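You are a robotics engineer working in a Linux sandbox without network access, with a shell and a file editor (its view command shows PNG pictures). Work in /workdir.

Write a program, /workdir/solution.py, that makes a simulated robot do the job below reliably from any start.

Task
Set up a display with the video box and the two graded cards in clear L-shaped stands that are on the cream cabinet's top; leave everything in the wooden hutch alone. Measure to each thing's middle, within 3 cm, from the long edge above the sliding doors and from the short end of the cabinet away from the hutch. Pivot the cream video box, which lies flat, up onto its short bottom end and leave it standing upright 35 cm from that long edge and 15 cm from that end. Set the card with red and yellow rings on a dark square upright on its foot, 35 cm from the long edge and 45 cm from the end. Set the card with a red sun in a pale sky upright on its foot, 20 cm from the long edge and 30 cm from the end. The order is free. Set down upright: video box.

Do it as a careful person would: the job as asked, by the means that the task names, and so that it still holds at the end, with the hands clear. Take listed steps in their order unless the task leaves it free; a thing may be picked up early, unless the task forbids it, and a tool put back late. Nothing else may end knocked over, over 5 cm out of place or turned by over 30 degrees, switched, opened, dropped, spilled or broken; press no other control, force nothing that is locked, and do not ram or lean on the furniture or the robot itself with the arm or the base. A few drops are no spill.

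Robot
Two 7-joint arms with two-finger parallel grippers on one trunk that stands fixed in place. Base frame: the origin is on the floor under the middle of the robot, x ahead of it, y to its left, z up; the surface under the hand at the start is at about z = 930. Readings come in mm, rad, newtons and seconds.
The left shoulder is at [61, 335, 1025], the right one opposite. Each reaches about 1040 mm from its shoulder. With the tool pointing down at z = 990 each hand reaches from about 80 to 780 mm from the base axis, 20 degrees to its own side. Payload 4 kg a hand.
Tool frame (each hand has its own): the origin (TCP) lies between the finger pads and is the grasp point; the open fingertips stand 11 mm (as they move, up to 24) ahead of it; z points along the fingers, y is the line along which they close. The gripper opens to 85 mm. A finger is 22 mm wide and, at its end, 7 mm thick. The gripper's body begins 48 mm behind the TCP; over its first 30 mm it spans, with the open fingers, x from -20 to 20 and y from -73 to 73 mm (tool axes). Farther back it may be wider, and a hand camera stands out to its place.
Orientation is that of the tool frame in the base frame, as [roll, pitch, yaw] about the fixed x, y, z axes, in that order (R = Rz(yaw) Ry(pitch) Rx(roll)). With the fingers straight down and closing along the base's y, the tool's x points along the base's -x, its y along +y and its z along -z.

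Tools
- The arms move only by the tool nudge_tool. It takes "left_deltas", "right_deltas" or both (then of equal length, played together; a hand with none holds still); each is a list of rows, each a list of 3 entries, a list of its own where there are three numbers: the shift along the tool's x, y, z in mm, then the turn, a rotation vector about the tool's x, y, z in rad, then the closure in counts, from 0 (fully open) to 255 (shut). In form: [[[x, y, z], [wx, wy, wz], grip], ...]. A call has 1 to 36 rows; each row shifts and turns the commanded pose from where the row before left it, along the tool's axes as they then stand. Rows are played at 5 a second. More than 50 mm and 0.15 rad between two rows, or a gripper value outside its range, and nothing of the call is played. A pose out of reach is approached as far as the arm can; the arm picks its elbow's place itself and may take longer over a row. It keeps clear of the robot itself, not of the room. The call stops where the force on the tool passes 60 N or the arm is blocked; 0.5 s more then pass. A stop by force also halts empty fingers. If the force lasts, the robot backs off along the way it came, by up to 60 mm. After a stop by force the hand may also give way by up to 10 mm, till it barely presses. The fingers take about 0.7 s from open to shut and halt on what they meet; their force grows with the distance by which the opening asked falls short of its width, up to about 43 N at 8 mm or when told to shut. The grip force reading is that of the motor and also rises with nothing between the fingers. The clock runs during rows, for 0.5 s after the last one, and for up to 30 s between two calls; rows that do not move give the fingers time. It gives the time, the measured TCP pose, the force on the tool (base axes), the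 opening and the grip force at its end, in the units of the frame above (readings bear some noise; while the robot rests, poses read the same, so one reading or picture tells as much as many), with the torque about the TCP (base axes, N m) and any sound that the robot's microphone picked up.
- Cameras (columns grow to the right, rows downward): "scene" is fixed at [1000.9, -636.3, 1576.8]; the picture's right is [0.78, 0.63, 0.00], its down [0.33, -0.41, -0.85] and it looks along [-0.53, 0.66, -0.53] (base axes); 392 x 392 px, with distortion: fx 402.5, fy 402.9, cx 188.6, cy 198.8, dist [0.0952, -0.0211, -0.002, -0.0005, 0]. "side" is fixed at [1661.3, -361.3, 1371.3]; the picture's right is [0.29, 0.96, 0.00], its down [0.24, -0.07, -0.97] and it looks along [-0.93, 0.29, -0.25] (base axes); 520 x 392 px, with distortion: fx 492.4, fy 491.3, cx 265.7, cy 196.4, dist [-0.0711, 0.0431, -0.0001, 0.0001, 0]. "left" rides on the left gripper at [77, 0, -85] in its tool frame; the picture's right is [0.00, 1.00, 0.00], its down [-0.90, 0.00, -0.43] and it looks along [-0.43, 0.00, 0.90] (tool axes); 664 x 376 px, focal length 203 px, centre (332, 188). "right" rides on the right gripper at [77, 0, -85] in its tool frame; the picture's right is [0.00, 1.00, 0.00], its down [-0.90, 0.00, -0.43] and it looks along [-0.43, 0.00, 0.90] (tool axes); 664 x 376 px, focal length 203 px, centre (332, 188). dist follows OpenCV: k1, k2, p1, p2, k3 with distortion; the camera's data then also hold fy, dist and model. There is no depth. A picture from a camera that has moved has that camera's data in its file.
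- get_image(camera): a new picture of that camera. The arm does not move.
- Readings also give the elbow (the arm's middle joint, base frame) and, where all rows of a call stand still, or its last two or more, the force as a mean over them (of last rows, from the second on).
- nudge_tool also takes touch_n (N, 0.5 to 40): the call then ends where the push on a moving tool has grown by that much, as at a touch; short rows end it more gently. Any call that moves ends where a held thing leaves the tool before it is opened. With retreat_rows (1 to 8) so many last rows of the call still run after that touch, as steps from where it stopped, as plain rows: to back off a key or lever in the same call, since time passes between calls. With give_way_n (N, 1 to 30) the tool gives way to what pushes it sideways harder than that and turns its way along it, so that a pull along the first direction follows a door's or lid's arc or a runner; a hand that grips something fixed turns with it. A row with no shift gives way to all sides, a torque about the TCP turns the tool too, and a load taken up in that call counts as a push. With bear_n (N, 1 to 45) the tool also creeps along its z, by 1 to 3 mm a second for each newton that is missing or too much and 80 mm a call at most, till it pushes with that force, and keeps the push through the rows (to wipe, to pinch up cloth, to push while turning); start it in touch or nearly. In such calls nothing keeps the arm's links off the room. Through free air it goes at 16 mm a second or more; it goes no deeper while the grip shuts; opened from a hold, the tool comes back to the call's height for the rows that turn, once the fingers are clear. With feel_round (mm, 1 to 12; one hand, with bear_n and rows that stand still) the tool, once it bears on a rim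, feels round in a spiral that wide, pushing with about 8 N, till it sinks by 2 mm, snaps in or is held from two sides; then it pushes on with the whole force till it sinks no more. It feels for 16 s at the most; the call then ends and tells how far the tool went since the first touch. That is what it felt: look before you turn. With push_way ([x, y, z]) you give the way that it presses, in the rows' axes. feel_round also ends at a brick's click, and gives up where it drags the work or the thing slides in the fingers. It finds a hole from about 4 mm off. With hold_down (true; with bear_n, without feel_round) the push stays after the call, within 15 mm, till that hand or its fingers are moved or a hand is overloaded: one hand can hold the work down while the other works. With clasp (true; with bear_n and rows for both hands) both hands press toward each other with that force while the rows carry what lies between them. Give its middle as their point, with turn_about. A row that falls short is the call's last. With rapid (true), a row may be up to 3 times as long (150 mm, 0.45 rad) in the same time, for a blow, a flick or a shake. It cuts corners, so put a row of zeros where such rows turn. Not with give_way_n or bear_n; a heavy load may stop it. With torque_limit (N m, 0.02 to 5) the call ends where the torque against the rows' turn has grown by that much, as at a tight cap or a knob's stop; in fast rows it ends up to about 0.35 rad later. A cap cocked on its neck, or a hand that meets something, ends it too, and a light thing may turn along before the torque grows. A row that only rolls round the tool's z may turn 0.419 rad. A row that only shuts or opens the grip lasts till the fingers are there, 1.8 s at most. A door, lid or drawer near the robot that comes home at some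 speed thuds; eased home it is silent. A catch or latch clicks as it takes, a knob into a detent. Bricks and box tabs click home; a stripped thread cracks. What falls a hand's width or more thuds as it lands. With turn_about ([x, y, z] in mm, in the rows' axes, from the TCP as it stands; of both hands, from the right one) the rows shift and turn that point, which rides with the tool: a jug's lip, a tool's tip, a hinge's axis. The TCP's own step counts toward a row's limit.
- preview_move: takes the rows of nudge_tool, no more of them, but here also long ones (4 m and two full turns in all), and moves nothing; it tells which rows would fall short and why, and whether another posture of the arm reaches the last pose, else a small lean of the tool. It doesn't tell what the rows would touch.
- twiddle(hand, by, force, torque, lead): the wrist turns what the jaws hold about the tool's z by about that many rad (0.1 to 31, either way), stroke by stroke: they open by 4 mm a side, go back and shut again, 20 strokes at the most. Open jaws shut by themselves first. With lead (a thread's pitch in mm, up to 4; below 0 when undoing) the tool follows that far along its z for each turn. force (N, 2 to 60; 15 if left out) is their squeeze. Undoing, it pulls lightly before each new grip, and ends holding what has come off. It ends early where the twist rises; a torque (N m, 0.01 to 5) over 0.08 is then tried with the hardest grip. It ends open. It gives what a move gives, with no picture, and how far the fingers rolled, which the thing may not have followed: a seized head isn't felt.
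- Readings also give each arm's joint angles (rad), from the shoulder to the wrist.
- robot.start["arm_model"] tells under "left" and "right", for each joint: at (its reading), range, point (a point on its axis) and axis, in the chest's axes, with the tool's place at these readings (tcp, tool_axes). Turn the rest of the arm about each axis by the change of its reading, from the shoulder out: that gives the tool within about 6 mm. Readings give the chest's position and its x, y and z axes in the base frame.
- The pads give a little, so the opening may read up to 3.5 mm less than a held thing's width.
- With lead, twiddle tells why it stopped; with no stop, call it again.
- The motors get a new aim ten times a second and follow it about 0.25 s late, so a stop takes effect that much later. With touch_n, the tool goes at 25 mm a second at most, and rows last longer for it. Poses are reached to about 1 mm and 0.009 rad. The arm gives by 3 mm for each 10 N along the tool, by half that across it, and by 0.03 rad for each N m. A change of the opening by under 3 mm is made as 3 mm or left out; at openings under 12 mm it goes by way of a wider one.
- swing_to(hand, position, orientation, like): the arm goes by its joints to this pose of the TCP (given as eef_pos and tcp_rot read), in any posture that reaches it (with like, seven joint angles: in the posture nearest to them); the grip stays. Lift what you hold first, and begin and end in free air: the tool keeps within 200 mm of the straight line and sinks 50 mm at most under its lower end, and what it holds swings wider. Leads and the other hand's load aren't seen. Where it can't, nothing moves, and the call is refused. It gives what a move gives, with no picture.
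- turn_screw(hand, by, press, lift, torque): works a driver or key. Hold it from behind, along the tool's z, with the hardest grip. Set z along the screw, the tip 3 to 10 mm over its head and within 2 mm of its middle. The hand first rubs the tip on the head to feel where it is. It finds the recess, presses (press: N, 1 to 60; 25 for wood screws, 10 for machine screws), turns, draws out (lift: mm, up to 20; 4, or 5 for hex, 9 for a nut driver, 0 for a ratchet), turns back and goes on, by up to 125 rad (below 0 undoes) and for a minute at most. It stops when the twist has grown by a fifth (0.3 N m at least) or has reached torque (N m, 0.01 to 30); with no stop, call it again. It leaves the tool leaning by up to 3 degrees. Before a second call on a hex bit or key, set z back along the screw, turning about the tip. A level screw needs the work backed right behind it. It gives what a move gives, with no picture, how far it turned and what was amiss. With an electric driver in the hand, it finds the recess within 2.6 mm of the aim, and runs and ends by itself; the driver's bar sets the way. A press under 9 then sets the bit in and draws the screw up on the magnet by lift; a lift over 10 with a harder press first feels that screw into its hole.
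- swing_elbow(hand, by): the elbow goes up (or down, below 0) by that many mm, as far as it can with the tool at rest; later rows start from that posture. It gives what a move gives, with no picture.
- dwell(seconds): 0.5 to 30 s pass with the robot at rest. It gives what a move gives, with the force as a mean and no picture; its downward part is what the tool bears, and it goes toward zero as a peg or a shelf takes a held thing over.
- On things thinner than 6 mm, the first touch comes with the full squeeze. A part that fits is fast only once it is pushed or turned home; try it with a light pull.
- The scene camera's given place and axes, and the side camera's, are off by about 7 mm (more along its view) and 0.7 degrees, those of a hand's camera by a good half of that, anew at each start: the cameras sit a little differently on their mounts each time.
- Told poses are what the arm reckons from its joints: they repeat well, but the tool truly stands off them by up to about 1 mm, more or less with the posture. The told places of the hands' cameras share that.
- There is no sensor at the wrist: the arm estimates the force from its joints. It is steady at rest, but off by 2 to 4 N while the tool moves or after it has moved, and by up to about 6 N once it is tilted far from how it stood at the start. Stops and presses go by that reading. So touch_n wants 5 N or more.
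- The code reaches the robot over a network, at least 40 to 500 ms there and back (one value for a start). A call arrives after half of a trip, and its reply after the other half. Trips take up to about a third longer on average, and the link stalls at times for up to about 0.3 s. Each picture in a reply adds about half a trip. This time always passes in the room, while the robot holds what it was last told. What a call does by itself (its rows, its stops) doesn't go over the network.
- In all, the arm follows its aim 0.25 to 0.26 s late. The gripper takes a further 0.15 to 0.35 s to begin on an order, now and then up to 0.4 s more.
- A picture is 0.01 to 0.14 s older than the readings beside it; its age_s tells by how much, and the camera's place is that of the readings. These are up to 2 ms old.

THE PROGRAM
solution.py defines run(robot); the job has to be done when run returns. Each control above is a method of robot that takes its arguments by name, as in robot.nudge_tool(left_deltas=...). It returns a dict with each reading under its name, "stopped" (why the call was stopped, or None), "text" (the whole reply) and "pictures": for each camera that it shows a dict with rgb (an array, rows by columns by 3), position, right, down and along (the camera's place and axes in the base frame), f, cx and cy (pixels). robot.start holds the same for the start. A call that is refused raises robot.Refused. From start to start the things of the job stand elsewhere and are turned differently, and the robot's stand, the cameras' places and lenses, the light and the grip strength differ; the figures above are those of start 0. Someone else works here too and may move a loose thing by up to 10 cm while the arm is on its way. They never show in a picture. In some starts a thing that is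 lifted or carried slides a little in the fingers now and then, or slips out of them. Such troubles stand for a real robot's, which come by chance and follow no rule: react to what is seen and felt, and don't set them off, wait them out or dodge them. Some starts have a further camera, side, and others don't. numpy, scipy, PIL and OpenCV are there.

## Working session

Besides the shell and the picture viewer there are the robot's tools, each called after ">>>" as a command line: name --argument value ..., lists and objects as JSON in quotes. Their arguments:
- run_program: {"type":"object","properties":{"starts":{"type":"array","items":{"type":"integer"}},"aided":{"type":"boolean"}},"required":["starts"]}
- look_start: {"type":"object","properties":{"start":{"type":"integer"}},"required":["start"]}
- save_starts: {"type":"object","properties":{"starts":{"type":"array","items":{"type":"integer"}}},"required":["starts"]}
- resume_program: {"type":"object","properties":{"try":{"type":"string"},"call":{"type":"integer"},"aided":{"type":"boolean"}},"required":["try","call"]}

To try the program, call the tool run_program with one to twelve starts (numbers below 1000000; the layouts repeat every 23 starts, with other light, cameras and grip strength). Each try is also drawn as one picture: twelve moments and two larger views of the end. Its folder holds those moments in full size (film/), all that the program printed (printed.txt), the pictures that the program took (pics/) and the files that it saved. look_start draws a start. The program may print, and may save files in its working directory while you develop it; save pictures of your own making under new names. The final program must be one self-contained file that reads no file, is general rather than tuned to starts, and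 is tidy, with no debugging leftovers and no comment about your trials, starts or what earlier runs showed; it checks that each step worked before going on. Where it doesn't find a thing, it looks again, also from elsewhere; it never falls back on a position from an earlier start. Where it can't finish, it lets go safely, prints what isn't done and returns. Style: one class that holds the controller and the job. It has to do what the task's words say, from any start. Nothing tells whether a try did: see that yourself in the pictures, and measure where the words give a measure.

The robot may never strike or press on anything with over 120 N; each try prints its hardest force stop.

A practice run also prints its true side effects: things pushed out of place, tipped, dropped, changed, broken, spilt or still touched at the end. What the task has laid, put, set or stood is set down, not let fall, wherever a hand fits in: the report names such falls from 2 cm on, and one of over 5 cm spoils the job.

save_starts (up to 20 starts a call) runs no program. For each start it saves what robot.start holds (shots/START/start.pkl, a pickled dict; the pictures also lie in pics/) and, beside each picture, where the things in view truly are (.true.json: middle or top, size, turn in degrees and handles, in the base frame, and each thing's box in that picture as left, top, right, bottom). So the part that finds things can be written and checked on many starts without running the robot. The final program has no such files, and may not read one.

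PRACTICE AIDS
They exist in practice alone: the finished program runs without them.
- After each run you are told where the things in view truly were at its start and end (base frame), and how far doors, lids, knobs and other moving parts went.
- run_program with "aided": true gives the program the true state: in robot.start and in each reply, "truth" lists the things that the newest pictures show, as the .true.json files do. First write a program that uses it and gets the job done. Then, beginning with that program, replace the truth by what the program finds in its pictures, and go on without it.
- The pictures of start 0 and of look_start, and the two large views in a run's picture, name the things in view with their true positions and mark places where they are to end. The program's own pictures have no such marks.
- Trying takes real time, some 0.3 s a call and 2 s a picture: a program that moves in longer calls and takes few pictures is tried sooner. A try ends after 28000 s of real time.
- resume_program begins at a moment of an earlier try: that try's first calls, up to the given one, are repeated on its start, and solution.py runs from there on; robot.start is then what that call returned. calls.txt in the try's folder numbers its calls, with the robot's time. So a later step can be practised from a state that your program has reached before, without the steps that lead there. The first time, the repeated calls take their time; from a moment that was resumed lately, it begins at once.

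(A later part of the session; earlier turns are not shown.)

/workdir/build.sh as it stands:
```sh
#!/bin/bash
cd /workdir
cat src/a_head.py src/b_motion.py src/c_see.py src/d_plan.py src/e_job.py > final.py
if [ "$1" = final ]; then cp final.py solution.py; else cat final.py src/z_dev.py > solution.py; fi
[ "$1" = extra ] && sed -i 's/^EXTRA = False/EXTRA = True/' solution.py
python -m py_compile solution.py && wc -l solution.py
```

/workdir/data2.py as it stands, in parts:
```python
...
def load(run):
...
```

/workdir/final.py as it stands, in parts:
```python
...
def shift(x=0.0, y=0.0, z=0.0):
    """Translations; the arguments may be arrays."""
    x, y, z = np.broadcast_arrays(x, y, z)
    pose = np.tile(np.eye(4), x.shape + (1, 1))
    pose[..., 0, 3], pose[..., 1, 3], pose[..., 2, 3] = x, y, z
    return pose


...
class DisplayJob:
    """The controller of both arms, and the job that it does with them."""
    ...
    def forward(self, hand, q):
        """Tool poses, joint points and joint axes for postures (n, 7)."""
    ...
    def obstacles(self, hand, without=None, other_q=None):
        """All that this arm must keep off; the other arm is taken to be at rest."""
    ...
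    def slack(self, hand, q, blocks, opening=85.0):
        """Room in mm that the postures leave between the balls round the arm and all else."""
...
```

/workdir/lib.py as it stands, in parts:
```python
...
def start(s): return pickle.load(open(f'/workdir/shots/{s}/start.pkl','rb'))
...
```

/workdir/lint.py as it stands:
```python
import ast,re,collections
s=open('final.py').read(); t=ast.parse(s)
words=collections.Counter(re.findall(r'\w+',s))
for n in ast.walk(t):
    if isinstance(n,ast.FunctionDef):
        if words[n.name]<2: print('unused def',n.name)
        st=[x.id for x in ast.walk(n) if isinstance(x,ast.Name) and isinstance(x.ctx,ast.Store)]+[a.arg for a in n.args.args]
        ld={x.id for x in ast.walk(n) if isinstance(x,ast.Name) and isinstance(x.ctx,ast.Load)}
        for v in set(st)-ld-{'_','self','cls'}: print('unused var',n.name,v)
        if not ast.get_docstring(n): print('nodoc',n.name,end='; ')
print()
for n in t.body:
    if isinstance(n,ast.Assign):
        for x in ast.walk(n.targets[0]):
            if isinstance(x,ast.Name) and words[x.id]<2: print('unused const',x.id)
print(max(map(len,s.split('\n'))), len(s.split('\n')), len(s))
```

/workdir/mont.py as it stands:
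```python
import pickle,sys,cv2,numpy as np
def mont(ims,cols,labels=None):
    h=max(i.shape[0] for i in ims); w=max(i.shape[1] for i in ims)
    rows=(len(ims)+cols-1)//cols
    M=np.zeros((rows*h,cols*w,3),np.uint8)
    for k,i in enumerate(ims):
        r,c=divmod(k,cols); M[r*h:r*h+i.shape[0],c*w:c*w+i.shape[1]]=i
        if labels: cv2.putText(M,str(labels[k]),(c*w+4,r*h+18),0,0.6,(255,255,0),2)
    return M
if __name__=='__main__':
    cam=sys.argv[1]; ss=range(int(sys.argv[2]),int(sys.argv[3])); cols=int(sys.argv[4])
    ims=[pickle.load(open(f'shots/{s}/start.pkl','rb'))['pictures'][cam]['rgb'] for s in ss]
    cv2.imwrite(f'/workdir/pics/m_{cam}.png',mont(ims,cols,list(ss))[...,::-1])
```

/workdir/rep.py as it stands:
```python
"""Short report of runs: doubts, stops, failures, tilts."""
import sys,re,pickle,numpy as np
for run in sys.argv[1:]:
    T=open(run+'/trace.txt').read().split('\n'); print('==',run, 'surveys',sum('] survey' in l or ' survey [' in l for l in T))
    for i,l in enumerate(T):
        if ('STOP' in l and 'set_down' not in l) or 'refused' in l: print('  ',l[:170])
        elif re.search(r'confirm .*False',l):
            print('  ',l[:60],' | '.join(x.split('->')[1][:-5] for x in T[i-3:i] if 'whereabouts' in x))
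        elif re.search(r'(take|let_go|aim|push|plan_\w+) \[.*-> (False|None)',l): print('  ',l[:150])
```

>>> run_program --starts '[232,235,244,245,246,247,248,259]' --aided false

```text
start 232: the program ran to its end; ended at 395 s after 150 calls; force stops 0; side effects: none; picture: runs/015_start232/film.png
truly, at the start (base frame, mm): video box middle [360.0, -170.0, 943.0], turned -90.0 degrees; cream cabinet top top [575.0, -70.0, 930.0], turned -90.0 degrees; graded trading card middle [343.0, 141.0, 999.0], turned -90.0 degrees; graded trading card middle [771.0, -39.0, 999.0], turned 144.0 degrees; paperback book middle [438.0, 423.0, 1064.0], turned 0.0 degrees; paperback book middle [443.0, 446.0, 1064.0], turned 0.0 degrees; paperback book middle [442.0, 469.0, 1064.0], turned 0.0 degrees; paperback book middle [436.0, 493.0, 1064.0], turned 0.0 degrees; compact disc case middle [460.0, 500.0, 1280.0], turned -91.0 degrees; paperback book middle [439.0, 518.0, 1064.0], turned 0.0 degrees; compact disc case middle [460.0, 500.0, 1291.0], turned -87.0 degrees; compact disc case middle [460.0, 500.0, 1301.0], turned -92.0 degrees; compact disc case middle [460.0, 500.0, 1311.0], turned -93.0 degrees; paperback book middle [437.0, 541.0, 1064.0], turned 0.0 degrees
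truly, at the end (base frame, mm): video box middle [649.0, -195.0, 1025.0], turned -31.0 degrees; cream cabinet top top [575.0, -70.0, 930.0], turned -90.0 degrees; graded trading card middle [639.0, 103.0, 999.0], turned -128.0 degrees; graded trading card middle [496.0, -40.0, 999.0], turned 144.0 degrees; compact disc case middle [460.0, 500.0, 1301.0], turned -92.0 degrees; compact disc case middle [460.0, 500.0, 1291.0], turned -87.0 degrees; compact disc case middle [460.0, 500.0, 1311.0], turned -93.0 degrees; compact disc case middle [460.0, 500.0, 1280.0], turned -91.0 degrees; paperback book middle [438.0, 423.0, 1064.0], turned 0.0 degrees; paperback book middle [443.0, 446.0, 1064.0], turned 0.0 degrees; paperback book middle [442.0, 469.0, 1064.0], turned 0.0 degrees; paperback book middle [436.0, 493.0, 1064.0], turned 0.0 degrees; paperback book middle [439.0, 518.0, 1064.0], turned 0.0 degrees; paperback book middle [437.0, 541.0, 1064.0], turned 0.0 degrees; paperback book middle [440.0, 566.0, 1064.0], turned 0.0 degrees; paperback book middle [442.0, 589.0, 1064.0], turned 0.0 degrees

start 235: the program ran to its end; ended at 366 s after 148 calls; force stops 0; side effects: none; picture: runs/015_start235/film.png
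truly, at the start (base frame, mm): video box middle [410.0, -170.0, 943.0], turned -90.0 degrees; cream cabinet top top [625.0, -70.0, 930.0], turned -90.0 degrees; graded trading card middle [486.0, 95.0, 999.0], turned -90.0 degrees; graded trading card middle [828.0, -27.0, 999.0], turned 13.0 degrees; paperback book middle [488.0, 423.0, 1064.0], turned 0.0 degrees; paperback book middle [493.0, 446.0, 1064.0], turned 0.0 degrees; paperback book middle [492.0, 469.0, 1064.0], turned 0.0 degrees; paperback book middle [486.0, 493.0, 1064.0], turned 0.0 degrees; compact disc case middle [510.0, 500.0, 1280.0], turned -91.0 degrees; compact disc case middle [510.0, 500.0, 1291.0], turned -87.0 degrees; paperback book middle [489.0, 518.0, 1064.0], turned 0.0 degrees; compact disc case middle [510.0, 500.0, 1301.0], turned -92.0 degrees; compact disc case middle [510.0, 500.0, 1311.0], turned -93.0 degrees; paperback book middle [487.0, 541.0, 1064.0], turned 0.0 degrees
truly, at the end (base frame, mm): video box middle [699.0, -203.0, 1025.0], turned -30.0 degrees; cream cabinet top top [625.0, -70.0, 930.0], turned -90.0 degrees; graded trading card middle [699.0, 101.0, 999.0], turned -131.0 degrees; graded trading card middle [545.0, -54.0, 999.0], turned 13.0 degrees; compact disc case middle [510.0, 500.0, 1301.0], turned -92.0 degrees; compact disc case middle [510.0, 500.0, 1291.0], turned -87.0 degrees; compact disc case middle [510.0, 500.0, 1311.0], turned -93.0 degrees; compact disc case middle [510.0, 500.0, 1280.0], turned -91.0 degrees; paperback book middle [488.0, 423.0, 1064.0], turned 0.0 degrees; paperback book middle [493.0, 446.0, 1064.0], turned 0.0 degrees; paperback book middle [492.0, 469.0, 1064.0], turned 0.0 degrees; paperback book middle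 [486.0, 493.0, 1064.0], turned 0.0 degrees; paperback book middle [489.0, 518.0, 1064.0], turned 0.0 degrees; paperback book middle [487.0, 541.0, 1064.0], turned 0.0 degrees; paperback book middle [490.0, 566.0, 1064.0], turned 0.0 degrees

start 244: the program ran to its end; ended at 509 s after 199 calls; force stops 0; side effects: none; picture: runs/015_start244/film.png
truly, at the start (base frame, mm): video box middle [410.0, -170.0, 943.0], turned -90.0 degrees; cream cabinet top top [625.0, -70.0, 930.0], turned -90.0 degrees; graded trading card middle [457.0, 87.0, 999.0], turned 179.0 degrees; graded trading card middle [795.0, -2.0, 999.0], turned 72.0 degrees; paperback book middle [488.0, 423.0, 1064.0], turned 0.0 degrees; paperback book middle [493.0, 446.0, 1064.0], turned 0.0 degrees; paperback book middle [492.0, 469.0, 1064.0], turned 0.0 degrees; compact disc case middle [510.0, 500.0, 1280.0], turned -91.0 degrees; compact disc case middle [510.0, 500.0, 1291.0], turned -87.0 degrees; compact disc case middle [510.0, 500.0, 1301.0], turned -92.0 degrees; paperback book middle [486.0, 493.0, 1064.0], turned 0.0 degrees; compact disc case middle [510.0, 500.0, 1311.0], turned -93.0 degrees; paperback book middle [489.0, 518.0, 1064.0], turned 0.0 degrees; paperback book middle [487.0, 541.0, 1064.0], turned 0.0 degrees
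truly, at the end (base frame, mm): video box middle [699.0, -201.0, 1025.0], turned -30.0 degrees; cream cabinet top top [625.0, -70.0, 930.0], turned -90.0 degrees; graded trading card middle [699.0, 99.0, 999.0], turned 180.0 degrees; graded trading card middle [549.0, -52.0, 999.0], turned 56.0 degrees; compact disc case middle [510.0, 500.0, 1301.0], turned -92.0 degrees; compact disc case middle [510.0, 500.0, 1291.0], turned -87.0 degrees; compact disc case middle [510.0, 500.0, 1311.0], turned -93.0 degrees; compact disc case middle [510.0, 500.0, 1280.0], turned -91.0 degrees; paperback book middle [488.0, 423.0, 1064.0], turned 0.0 degrees; paperback book middle [493.0, 446.0, 1064.0], turned 0.0 degrees; paperback book middle [492.0, 469.0, 1064.0], turned 0.0 degrees; paperback book middle [486.0, 493.0, 1064.0], turned 0.0 degrees; paperback book middle [489.0, 518.0, 1064.0], turned 0.0 degrees; paperback book middle [487.0, 541.0, 1064.0], turned 0.0 degrees; paperback book middle [490.0, 566.0, 1064.0], turned 0.0 degrees

start 245: the program ran to its end; ended at 359 s after 144 calls; force stops 0; side effects: none; picture: runs/015_start245/film.png
truly, at the start (base frame, mm): video box middle [460.0, -70.0, 943.0], turned -90.0 degrees; cream cabinet top top [675.0, 30.0, 930.0], turned -90.0 degrees; graded trading card middle [603.0, 185.0, 999.0], turned 39.0 degrees; graded trading card middle [918.0, 270.0, 999.0], turned 1.0 degrees; paperback book middle [538.0, 523.0, 1064.0], turned 0.0 degrees; paperback book middle [543.0, 546.0, 1064.0], turned 0.0 degrees; paperback book middle [542.0, 569.0, 1064.0], turned 0.0 degrees; paperback book middle [536.0, 593.0, 1064.0], turned 0.0 degrees; compact disc case middle [560.0,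 600.0, 1280.0], turned -91.0 degrees; compact disc case middle [560.0, 600.0, 1291.0], turned -87.0 degrees; compact disc case middle [560.0, 600.0, 1301.0], turned -92.0 degrees; compact disc case middle [560.0, 600.0, 1311.0], turned -93.0 degrees; paperback book middle [539.0, 618.0, 1064.0], turned 0.0 degrees; paperback book middle [537.0, 641.0, 1064.0], turned 0.0 degrees
truly, at the end (base frame, mm): video box middle [754.0, -103.0, 1025.0], turned -50.0 degrees; cream cabinet top top [675.0, 30.0, 930.0], turned -90.0 degrees; graded trading card middle [748.0, 202.0, 999.0], turned 40.0 degrees; graded trading card middle [601.0, 51.0, 999.0], turned 59.0 degrees; paperback book middle [538.0, 523.0, 1064.0], turned 0.0 degrees

start 246: the program ran to its end; ended at 450 s after 153 calls; force stops 0; side effects: none; picture: runs/015_start246/film.png
truly, at the start (base frame, mm): video box middle [410.0, -170.0, 943.0], turned -90.0 degrees; cream cabinet top top [625.0, -70.0, 930.0], turned -90.0 degrees; graded trading card middle [555.0, 13.0, 999.0], turned 108.0 degrees; graded trading card middle [821.0, -81.0, 999.0], turned 102.0 degrees; paperback book middle [488.0, 423.0, 1064.0], turned 0.0 degrees; paperback book middle [493.0, 446.0, 1064.0], turned 0.0 degrees; paperback book middle [492.0, 469.0, 1064.0], turned 0.0 degrees; compact disc case middle [510.0, 500.0, 1280.0], turned -91.0 degrees; paperback book middle [486.0, 493.0, 1064.0], turned 0.0 degrees; compact disc case middle [510.0, 500.0, 1291.0], turned -87.0 degrees; compact disc case middle [510.0, 500.0, 1301.0], turned -92.0 degrees; compact disc case middle [510.0, 500.0, 1311.0], turned -93.0 degrees; paperback book middle [489.0, 518.0, 1064.0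], turned 0.0 degrees; paperback book middle [487.0, 541.0, 1064.0], turned 0.0 degrees
truly, at the end (base frame, mm): video box middle [686.0, -198.0, 1025.0], turned -30.0 degrees; cream cabinet top top [625.0, -70.0, 930.0], turned -90.0 degrees; graded trading card middle [700.0, 98.0, 999.0], turned 108.0 degrees; graded trading card middle [550.0, -54.0, 999.0], turned 129.0 degrees; compact disc case middle [510.0, 500.0, 1301.0], turned -92.0 degrees; compact disc case middle [510.0, 500.0, 1291.0], turned -87.0 degrees; compact disc case middle [510.0, 500.0, 1311.0], turned -93.0 degrees; compact disc case middle [510.0, 500.0, 1280.0], turned -91.0 degrees; paperback book middle [488.0, 423.0, 1064.0], turned 0.0 degrees; paperback book middle [493.0, 446.0, 1064.0], turned 0.0 degrees; paperback book middle [492.0, 469.0, 1064.0], turned 0.0 degrees; paperback book middle [486.0, 493.0, 1064.0], turned 0.0 degrees; paperback book middle [489.0, 518.0, 1064.0], turned 0.0 degrees; paperback book middle [487.0, 541.0, 1064.0], turned 0.0 degrees; paperback book middle [490.0, 566.0, 1064.0], turned 0.0 degrees

start 247: the program ran to its end; ended at 572 s after 220 calls; force stops 0; side effects: none; picture: runs/015_start247/film.png
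truly, at the start (base frame, mm): video box middle [360.0, -120.0, 943.0], turned -90.0 degrees; cream cabinet top top [575.0, -20.0, 930.0], turned -90.0 degrees; graded trading card middle [417.0, 178.0, 999.0], turned 26.0 degrees; graded trading card middle [786.0, 82.0, 999.0], turned -168.0 degrees; paperback book middle [438.0, 473.0, 1064.0], turned 0.0 degrees; compact disc case middle [460.0, 550.0, 1280.0], turned -91.0 degrees; compact disc case middle [460.0, 550.0, 1291.0], turned -87.0 degrees; paperback book middle [439.0, 568.0, 1064.0], turned 0.0 degrees; compact disc case middle [460.0, 550.0, 1301.0], turned -92.0 degrees; compact disc case middle [460.0, 550.0, 1311.0], turned -93.0 degrees; paperback book middle [437.0, 591.0, 1064.0], turned 0.0 degrees; paperback book middle [440.0, 616.0, 1064.0], turned 0.0 degrees; paperback book middle [442.0, 639.0, 1064.0], turned 0.0 degrees
truly, at the end (base frame, mm): video box middle [647.0, -154.0, 1025.0], turned -29.0 degrees; cream cabinet top top [575.0, -20.0, 930.0], turned -90.0 degrees; graded trading card middle [646.0, 153.0, 999.0], turned 29.0 degrees; graded trading card middle [498.0, 0.0, 999.0], turned -166.0 degrees; compact disc case middle [460.0, 550.0, 1301.0], turned -92.0 degrees; compact disc case middle [460.0, 550.0, 1291.0], turned -87.0 degrees; compact disc case middle [460.0, 550.0, 1311.0], turned -93.0 degrees; compact disc case middle [460.0, 550.0, 1280.0], turned -91.0 degrees; paperback book middle [438.0, 473.0, 1064.0], turned 0.0 degrees; paperback book middle [442.0, 519.0, 1064.0], turned 0.0 degrees; paperback book middle [436.0, 543.0, 1064.0], turned 0.0 degrees; paperback book middle [439.0, 568.0, 1064.0], turned 0.0 degrees; paperback book middle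 [437.0, 591.0, 1064.0], turned 0.0 degrees

start 248: the program ran to its end; ended at 377 s after 148 calls; force stops 0; side effects: none; picture: runs/015_start248/film.png
truly, at the start (base frame, mm): video box middle [410.0, -170.0, 943.0], turned -90.0 degrees; cream cabinet top top [625.0, -70.0, 930.0], turned -90.0 degrees; graded trading card middle [522.0, 172.0, 999.0], turned 12.0 degrees; graded trading card middle [834.0, -23.0, 999.0], turned 129.0 degrees; paperback book middle [488.0, 423.0, 1064.0], turned 0.0 degrees; paperback book middle [493.0, 446.0, 1064.0], turned 0.0 degrees; paperback book middle [492.0, 469.0, 1064.0], turned 0.0 degrees; paperback book middle [486.0, 493.0, 1064.0], turned 0.0 degrees; paperback book middle [489.0, 518.0, 1064.0], turned 0.0 degrees; compact disc case middle [510.0, 500.0, 1280.0], turned -91.0 degrees; compact disc case middle [510.0, 500.0, 1291.0], turned -87.0 degrees; compact disc case middle [510.0, 500.0, 1301.0], turned -92.0 degrees; paperback book middle [487.0, 541.0, 1064.0], turned 0.0 degrees; compact disc case middle [510.0, 500.0, 1311.0], turned -93.0 degrees; paperback book middle [490.0, 566.0, 1064.0], turned 0.0 degrees; paperback book middle [492.0, 589.0, 1064.0], turned 0.0 degrees
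truly, at the end (base frame, mm): video box middle [685.0, -194.0, 1025.0], turned -32.0 degrees; cream cabinet top top [625.0, -70.0, 930.0], turned -90.0 degrees; graded trading card middle [693.0, 102.0, 999.0], turned 12.0 degrees; graded trading card middle [553.0, -46.0, 999.0], turned 130.0 degrees; compact disc case middle [510.0, 500.0, 1301.0], turned -92.0 degrees; compact disc case middle [510.0, 500.0, 1291.0], turned -87.0 degrees; compact disc case middle [510.0, 500.0, 1311.0], turned -93.0 degrees; compact disc case middle [510.0, 500.0, 1280.0], turned -91.0 degrees; paperback book middle [488.0, 423.0, 1064.0], turned 0.0 degrees; paperback book middle [493.0, 446.0, 1064.0], turned 0.0 degrees; paperback book middle [492.0, 469.0, 1064.0], turned 0.0 degrees; paperback book middle [486.0, 493.0, 1064.0], turned 0.0 degrees; paperback book middle [489.0, 518.0, 1064.0], turned 0.0 degrees; paperback book middle [487.0, 541.0, 1064.0], turned 0.0 degrees; paperback book middle [490.0, 566.0, 1064.0], turned 0.0 degrees

start 259: the program ran to its end; ended at 575 s after 199 calls; force stops 0; side effects: none; picture: runs/015_start259/film.png
truly, at the start (base frame, mm): video box middle [460.0, -70.0, 943.0], turned -90.0 degrees; cream cabinet top top [675.0, 30.0, 930.0], turned -90.0 degrees; graded trading card middle [619.0, 212.0, 999.0], turned -87.0 degrees; graded trading card middle [856.0, 265.0, 999.0], turned -72.0 degrees; paperback book middle [538.0, 523.0, 1064.0], turned 0.0 degrees; paperback book middle [543.0, 546.0, 1064.0], turned 0.0 degrees
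truly, at the end (base frame, mm): video box middle [741.0, -97.0, 1025.0], turned -11.0 degrees; cream cabinet top top [675.0, 30.0, 930.0], turned -90.0 degrees; graded trading card middle [752.0, 206.0, 999.0], turned -132.0 degrees; graded trading card middle [594.0, 51.0, 999.0], turned -149.0 degrees; paperback book middle [538.0, 523.0, 1064.0], turned 0.0 degrees
```

```bash
cd /workdir && python rep.py runs/015_start* | cut -c1-170; for s in 246 248 232 259; do grep -E 'corner' runs/015_start$s/trace.txt | cut -c9-170; echo; done; grep -E 'take|set_down|let_go' runs/015_start248/trace.txt | head -9 | cut -c1-150
```

```text
== runs/015_start232 surveys 2
== runs/015_start235 surveys 2
== runs/015_start244 surveys 3
   [220s #89]   confirm ['sun card'] -> False (4s)  0.28 / 0.24 at [ 672. -191.] |  0.46 / 0.21 at [431. 108.] |  -0.03 / 0.40 at [840.  71.]
== runs/015_start245 surveys 2
== runs/015_start246 surveys 2
   [227s #78] plan_carry ['sun card'] -> None (0s)
== runs/015_start247 surveys 4
      refused swing_to it found no way there; nothing moved
      refused swing_to it found no way there; nothing moved
      refused swing_to it found no way there; nothing moved
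      refused swing_to it found no way there; nothing moved
   [364s #144]   confirm ['rings card'] -> False (4s)  0.47 / 0.35 at [ 622. -149.] |  -0.09 / 0.44 at [376. 222.] |  0.50 / 0.19 at [557. -83.]
== runs/015_start248 surveys 2
== runs/015_start259 surveys 3
   [236s #84]   confirm ['sun card'] -> False (7s)  0.39 / 0.28 at [774. -77.] |  0.38 / 0.33 at [600. 194.] |  0.03 / 0.50 at [876. 329.]
corner [ 348.7 -352.4] -0.2 {'video box': ([409.0, -170.0, 943.0], -90, 'flat'), 'rings card': ([557.0, 12.0, 930.0], 109, ''), 'sun card': ([827.0, -84.0, 930.0]
corner [ 349.  -355.6] 0.0 {'video box': ([687.0, -202.0, 1025.0], -32, ''), 'rings card': ([701.0, 98.0, 930.0], 107, ''), 'sun card': ([552.0, -55.0, 930.0], 12

corner [ 344.  -346.4] -0.2 {'video box': ([406.0, -168.0, 943.0], -92, 'flat'), 'rings card': ([522.0, 184.0, 930.0], 12, ''), 'sun card': ([840.0, -23.0, 930.0]
corner [ 342.9 -345.4] -0.4 {'video box': ([690.0, -197.0, 1025.0], -28, ''), 'rings card': ([699.0, 107.0, 930.0], 12, ''), 'sun card': ([548.0, -43.0, 930.0], 1

corner [ 296.5 -345.1] 0.2 {'video box': ([355.0, -162.0, 943.0], -90, 'flat'), 'rings card': ([343.0, 146.0, 930.0], -88, ''), 'sun card': ([775.0, -37.0, 930.0]
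corner [ 289.9 -340.5] -0.5 {'video box': ([651.0, -192.0, 1025.0], -31, ''), 'rings card': ([641.0, 108.0, 930.0], -128, ''), 'sun card': ([493.0, -37.0, 930.0],

corner [ 399. -246.] 0.0 {'video box': ([464.0, -69.0, 943.0], -91, 'flat'), 'rings card': ([617.0, 210.0, 930.0], -85, ''), 'sun card': ([857.0, 269.0, 930.0], -
corner [ 399. -246.] 0.0 {'video box': ([750.0, -97.0, 1025.0], -11, ''), 'rings card': ([617.0, 210.0, 930.0], -85, ''), 'sun card': ([857.0, 269.0, 930.0], -73,
corner [ 399. -246.] 0.0 {'video box': ([742.0, -97.0, 1025.0], -10, ''), 'rings card': ([618.0, 211.0, 930.0], -86, ''), 'sun card': ([877.0, 340.0, 930.0], -72,
corner [ 399. -246.] 0.0 {'video box': ([740.0, -97.0, 1025.0], -8, ''), 'rings card': ([753.0, 209.0, 930.0], -133, ''), 'sun card': ([596.0, 52.0, 930.0], -148,

[139s #49]   take ['right', 'video box'] -> True p=[314.3, -164.3, 942.9] F=[-1.6, 0.9, 2.7] w=25.1 g=24.8 (12s)
   STOP 52 nudge_tool stopped in row 9 (right hand): the force on the tool changed by as much as was a /pivot:video box/set_down:right
   STOP 53 nudge_tool stopped in row 4 (right hand): the force on the tool changed by as much as was a /pivot:video box/set_down:right
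[153s #53]   set_down ['right'] -> None p=[511.6, -162.3, 1106.3] F=[-0.7, 1.9, 1.8] w=25.1 g=23.0 (12s)
[158s #55]   let_go ['right', 'video box'] -> True p=[477.0, -117.0, 1175.7] F=[-1.1, 1.9, 1.7] w=85.1 g=0.0 (11s)
[178s #68]   take ['right', 'video box'] -> True p=[498.7, -148.1, 1091.8] F=[-1.2, 1.7, 1.0] w=27.7 g=22.4 (11s)
   STOP 70 nudge_tool stopped in row 5 (right hand): the force on the tool changed by as much as was a /carry:video box/set_down:right
   STOP 71 nudge_tool stopped in row 5 (right hand): the force on the tool changed by as much as was a /carry:video box/set_down:right
[188s #71]   set_down ['right'] -> None p=[679.1, -188.8, 1107.0] F=[-1.2, 1.1, 2.1] w=25.1 g=25.0 (9s)
```

```bash
cd /workdir && cat > t22.py <<'E'
exec(open('final.py').read())
import pickle
from lib import start
class R: pass
r=R(); r.start=start(0); j=DisplayJob(r); j.corner=shift(300,-300,930)
for run in ('014_start242','015_start247'):
    L=pickle.load(open(f'runs/{run}/log.pkl','rb')); ns=[e['n'] for e in L]
    i=[i for i in range(1,len(L)) if ns[i]-ns[i-1]>1][0]
    print(run,L[i-1]['tag'])
    a,b=np.array(L[i-2]['kw']['like']),np.array(L[i-1]['kw']['like'])
    hand=L[i-1]['kw']['hand']
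    for k in (0,1,2,3):
        q=b+k*(b-a); T,P,_=j.forward(hand,q[None])
        B=j.obstacles(hand)
        print(hand,q.round(2),T[0,:3,3].round(),T[0,:3,2].round(2),'elbow',P[0,3].round(),'wrist',P[0,5].round(),[round(j.slack(hand,q[None],[x])[0]) for x in B[:8]])
    print([ (e['n'],np.round(e['kw']['like'],2).tolist(),np.round(e['kw']['position']).tolist()) for e in L[i:] if e['call']=='swing_to' and 'pivot' in e['tag']])
T,P,_=j.forward('left',j.rest['left'][None]); print(P[0].round(),T[0,:3,3].round())
E
python t22.py
```

```text
014_start242 /pivot:video box
right [ 1.02 -0.38  0.12  1.33 -0.49  0.97  2.41] [ 213.   28. 1521.] [ 0.23  0.94 -0.25] elbow [ -16. -465. 1416.] wrist [ 142. -264. 1598.] [259, 119, 74, 232, 259, 259, 259, 259]
right [ 0.88 -0.16  0.11  1.14 -0.96  0.71  2.23] [ 279.   96. 1654.] [0.23 0.96 0.13] elbow [  21. -385. 1440.] wrist [ 207. -202. 1616.] [292, 213, 139, 269, 292, 292, 292, 261]
right [ 0.74  0.05  0.11  0.95 -1.44  0.45  2.06] [ 409.   96. 1748.] [0.38 0.82 0.43] elbow [  81. -318. 1445.] wrist [ 291. -156. 1614.] [318, 241, 133, 318, 318, 318, 318, 318]
right [ 0.6   0.27  0.1   0.76 -1.92  0.19  1.88] [ 580.   39. 1764.] [0.62 0.56 0.56] elbow [ 156. -271. 1430.] wrist [ 388. -133. 1592.] [316, 240, 138, 336, 336, 336, 336, 336]
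[(68, [1.24, 0.56, 1.35, 1.23, -0.29, 1.4, -0.01], [562.0, 176.0, 1149.0]), (69, [1.25, 0.22, 1.04, 1.35, -0.1, 1.42, 0.69], [485.0, 167.0, 1170.0]), (70, [1.26, -0.13, 0.74, 1.47, 0.09, 1.44, 1.38], [405.0, 172.0, 1211.0]), (71, [1.28, -0.47, 0.43, 1.59, 0.27, 1.46, 2.08], [328.0, 203.0, 1258.0]), (72, [1.29, -0.81, 0.13, 1.71, 0.46, 1.48, 2.77], [261.0, 260.0, 1299.0]), (73, [1.39, -0.54, 0.25, 1.71, 0.55, 1.59, 2.05], [302.0, -239.0, 1238.0]), (74, [1.33, -0.3, 0.1, 1.73, 0.61, 1.65, 1.43], [297.0, -201.0, 1213.0]), (75, [1.26, -0.07, -0.06, 1.74, 0.68, 1.71, 0.81], [298.0, -167.0, 1179.0]), (76, [1.2, 0.17, -0.22, 1.76, 0.74, 1.77, 0.19], [302.0, -139.0, 1135.0]), (77, [1.13, 0.4, -0.37, 1.78, 0.81, 1.83, -0.43], [307.0, -118.0, 1083.0])]
015_start247 /pivot:video box
right [ 1.02 -0.38  0.12  1.33 -0.49  0.97  2.41] [ 213.   28. 1523.] [ 0.23  0.94 -0.24] elbow [ -16. -465. 1416.] wrist [ 142. -264. 1598.] [259, 120, 74, 232, 259, 259, 259, 259]
right [ 0.88 -0.16  0.12  1.14 -0.97  0.71  2.23] [ 278.   96. 1656.] [0.23 0.96 0.13] elbow [  21. -386. 1440.] wrist [ 207. -203. 1616.] [292, 213, 139, 269, 292, 292, 292, 263]
right [ 0.74  0.05  0.11  0.95 -1.45  0.45  2.06] [ 407.   96. 1749.] [0.38 0.82 0.44] elbow [  81. -318. 1445.] wrist [ 290. -156. 1614.] [318, 241, 133, 318, 318, 318, 318, 318]
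right [ 0.6   0.27  0.11  0.76 -1.92  0.19  1.88] [ 576.   41. 1766.] [0.61 0.56 0.56] elbow [ 156. -270. 1430.] wrist [ 386. -132. 1593.] [316, 239, 137, 336, 336, 336, 336, 336]
[(67, [0.89, -0.12, 0.27, 1.2, 0.31, 1.53, 2.15], [428.0, 188.0, 1331.0]), (68, [1.29, -0.81, 0.13, 1.71, 0.46, 1.48, 2.77], [261.0, 260.0, 1299.0]), (69, [1.37, -1.41, 0.61, 1.78, 0.49, 1.56, 2.61], [306.0, -446.0, 1168.0]), (70, [0.87, -0.51, 1.17, 1.78, 2.07, -1.54, 0.49], [329.0, -262.0, 1388.0]), (71, [0.93, -0.34, 0.93, 1.76, 1.33, -1.61, 0.34], [281.0, -160.0, 1581.0]), (72, [0.98, -0.17, 0.69, 1.75, 0.58, -1.68, 0.19], [266.0, -160.0, 1701.0]), (73, [1.04, 0.0, 0.46, 1.73, -0.16, -1.74, 0.04], [346.0, -195.0, 1701.0]), (74, [1.09, 0.17, 0.22, 1.71, -0.9, -1.81, -0.12], [456.0, -190.0, 1552.0]), (75, [1.14, 0.34, -0.02, 1.69, -1.64, -1.87, -0.27], [462.0, -143.0, 1301.0]), (76, [1.2, 0.51, -0.26, 1.67, -2.38, -1.94, -0.42], [300.0, -116.0, 1083.0])]
[[  60.  330.  897.]
 [  65.  331. 1025.]
 [  29.  480. 1170.]
 [ -19.  624. 1315.]
 [  46.  474. 1444.]
 [  81.  398. 1509.]
 [ 178.  324. 1395.]] [ 261.  260. 1299.]
```

```bash
cd /workdir && ./build.sh final && cmp final.py solution.py && python lint.py | tail -2 && grep -n -B3 -A2 -E '^class |^    # -----|^def run' solution.py | cut -c1-100 && grep -n -E 'import|print\(|open\(' solution.py; sed -n '/def confirm/,/return unchanged/p;/def balls/,/def strain/p' solution.py
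```

```text
1086 solution.py
nodoc __init__; nodoc tool; nodoc joints; nodoc width; nodoc look; nodoc lies_flat; nodoc middle; nodoc easiest; nodoc goal; nodoc missing; nodoc free; nodoc blur; 
120 1087 58550
157-# How each thing looks: its edges, and marks of how pale (1) or dark (0) it is in blue light.
158-LOOKS = {CABINET: cabinet_look(), BOX: box_look(),
159-         RINGS: card_look((33, 92, 0)), SUN: card_look((32, 48, 0), (77, 94, 1))}
160:class DisplayJob:
161-    """The controller of both arms, and the job that it does with them."""
162-
--
172-        self.doubts = dict.fromkeys(GOALS, 0)   # how often each thing has seemed to be out of p
173-        self.rest = {hand: self.rest_posture(hand) for hand in HANDS}
174-
175:    # ---------------------------------------------------------------- arm model
176-
177-    def read_arm(self, hand):
--
237-        target = pointing((170, 330 if hand == "left" else -330, 1300 + higher), (600, 0, TOP))
238-        return self.inverse(hand, target, np.array([[1.2, -0.8, 0.1, 1.8, 0.4, 1.4, 2.6]]), 40, 
239-
240:    # ---------------------------------------------------------------- clearance
241-
242-    @staticmethod
--
354-            q[alive], worst[alive] = moved, np.maximum(worst[alive], cost)
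355-        return q, worst
356-
357:    # ---------------------------------------------------------------- moving
358-
359-    def tool(self, hand):
--
492-        return any(self.bring(hand, q[n]) for n in self.cheapest(cost, 3))
493-
494-
495:    # ---------------------------------------------------------------- seeing
496-
497-    @staticmethod
--
736-                unchanged = False
737-        return unchanged
738-
739:    # ---------------------------------------------------------------- planning
740-
741-    @staticmethod
--
900-                              "result": moves[-1] @ pose})
901-        return self.easiest(plans)
902-
903:    # ---------------------------------------------------------------- handling
904-
905-    def holds(self, hand, name):
--
1001-        self.survey()
1002-        return done
1003-
1004:    # ---------------------------------------------------------------- the job
1005-
1006-    def goal(self, name):
--
1082-            print("Not done: the", name, "does not stand in its place." if name in self.things 
1083-
1084-
1085:def run(robot):
1086-    DisplayJob(robot).work()
6:import cv2
7:import numpy as np
8:from scipy.spatial.transform import Rotation
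1070:            print("Not done: the cabinet was not found, so nothing was moved.")
1082:            print("Not done: the", name, "does not stand in its place." if name in self.things else "was not found.")
    def balls(self, hand, q, opening=85.0):
        """Balls round the arm (8) and the hand: centres for each posture, radii, and the worth of a free mm."""
        tool, points, _ = self.forward(hand, q)
        pad, tip = opening / 2 + 5, 23 - 12 * (opening / 85) ** 2
        parts = [(0, 0, -80, 42, 2), (-8, 0, -108, 56, 2), (86, 0, -102, 36, 1), (55, 0, -118, 28, 1),
                 (0, 0, -155, 52, 1), (0, 0, -200, 54, 1), (0, 0, -250, 60, 1)]
        for side in (-1, 1):
            parts += [(0, side * pad, tip - 11, 11, 4), (0, side * pad, tip - 28, 13, 3),
                      (0, side * (pad + 9), tip - 52, 23, 2), (0, side * 54, -75, 29, 2),
                      (58, side * 25, -160, 35, 1)]
        parts = np.array(parts, float)
        share = np.array([0.25, 0.5, 0.75, 1.0])[:, None]
        shoulder, elbow, wrist = (points[:, None, joint] for joint in (1, 3, 5))
        centres = np.concatenate([shoulder + share * (elbow - shoulder), elbow + share * (wrist - elbow),
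                                  apply(tool, parts[:, :3])], 1)
        return centres, np.r_[70, 70, 75, 82, 72, 68, 66, 66, parts[:, 3]], np.r_[np.ones(8), parts[:, 4]]

    def slack(self, hand, q, blocks, opening=85.0):
        """Room in mm that the postures leave between the balls round the arm and all else."""
        centres, radii, worth = self.balls(hand, q, opening)
        room = ((self.distance(centres, blocks) - radii) * worth).min(1)
        base, joint = self.arms[hand]["point"][:2]
        column = self.distance(centres[:, 6:], [self.rod(base * [1, 1, 0], joint, 55)]) - radii[6:]
        upper = np.linalg.norm(centres[:, 8:, None] - centres[:, None, :3], axis=3) - radii[8:, None] - 60
        return np.minimum(room, np.minimum(column.min(1), upper.min((1, 2))))

    def strain(self, hand, q, blocks, opening=85.0):
    def confirm(self, target):
        """Look from both hands: is the target where it is believed to be, and has nothing gone elsewhere?

        A doubt leads to a new survey. Each further doubt about the same thing needs clearer signs,
        so that a mere likeness in the pictures cannot hold up the job.
        """
        views, unchanged = {hand: self.look(hand) for hand in HANDS}, True
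        for name in self.things:
            here, elsewhere, pose = self.whereabouts(name, [self.unobstructed(*view, name) for view in views.items()])
            allowance = 0.04 * self.doubts[name]
            moved = elsewhere > max(here + 0.12, 0.23) + allowance
            if moved:
                self.clutter = self.clutter + self.shape(name, pose)   # kept off until the next survey
            if moved or (name == target and here < 0.12 - allowance):
                self.doubts[name] += 1
                unchanged = False
        return unchanged
```

```bash
cd /workdir && printf '\n\n' >> src/a_head.py && python - <<'E'
def sub(p,old,new):
    s=open(p).read(); assert s.count(old)==1,(p,old); open(p,'w').write(s.replace(old,new))
s=open('src/c_see.py').read(); open('src/c_see.py','w').write(s.lstrip('\n'))
sub('src/b_motion.py','''        parts = [(0, 0, -80, 42, 2),''','''        # The hand's balls: x, y and z in the tool frame, radius with a margin, and worth.
        parts = [(0, 0, -80, 42, 2),''')
E
./build.sh final && sed -n '158,164p;493,499p' solution.py && cp solution.py solution_clean_v1.py
```

```text
1088 solution.py
LOOKS = {CABINET: cabinet_look(), BOX: box_look(),
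         RINGS: card_look((33, 92, 0)), SUN: card_look((32, 48, 0), (77, 94, 1))}


class DisplayJob:
    """The controller of both arms, and the job that it does with them."""

        cost = (self.strain(hand, q, self.obstacles(hand)) + 2 * self.effort(hand, q)
                + np.linalg.norm(places - place, axis=1)[k] / 50 + np.abs(np.sin(roll[k])))
        return any(self.bring(hand, q[n]) for n in self.cheapest(cost, 3))

    # ---------------------------------------------------------------- seeing

    @staticmethod
```

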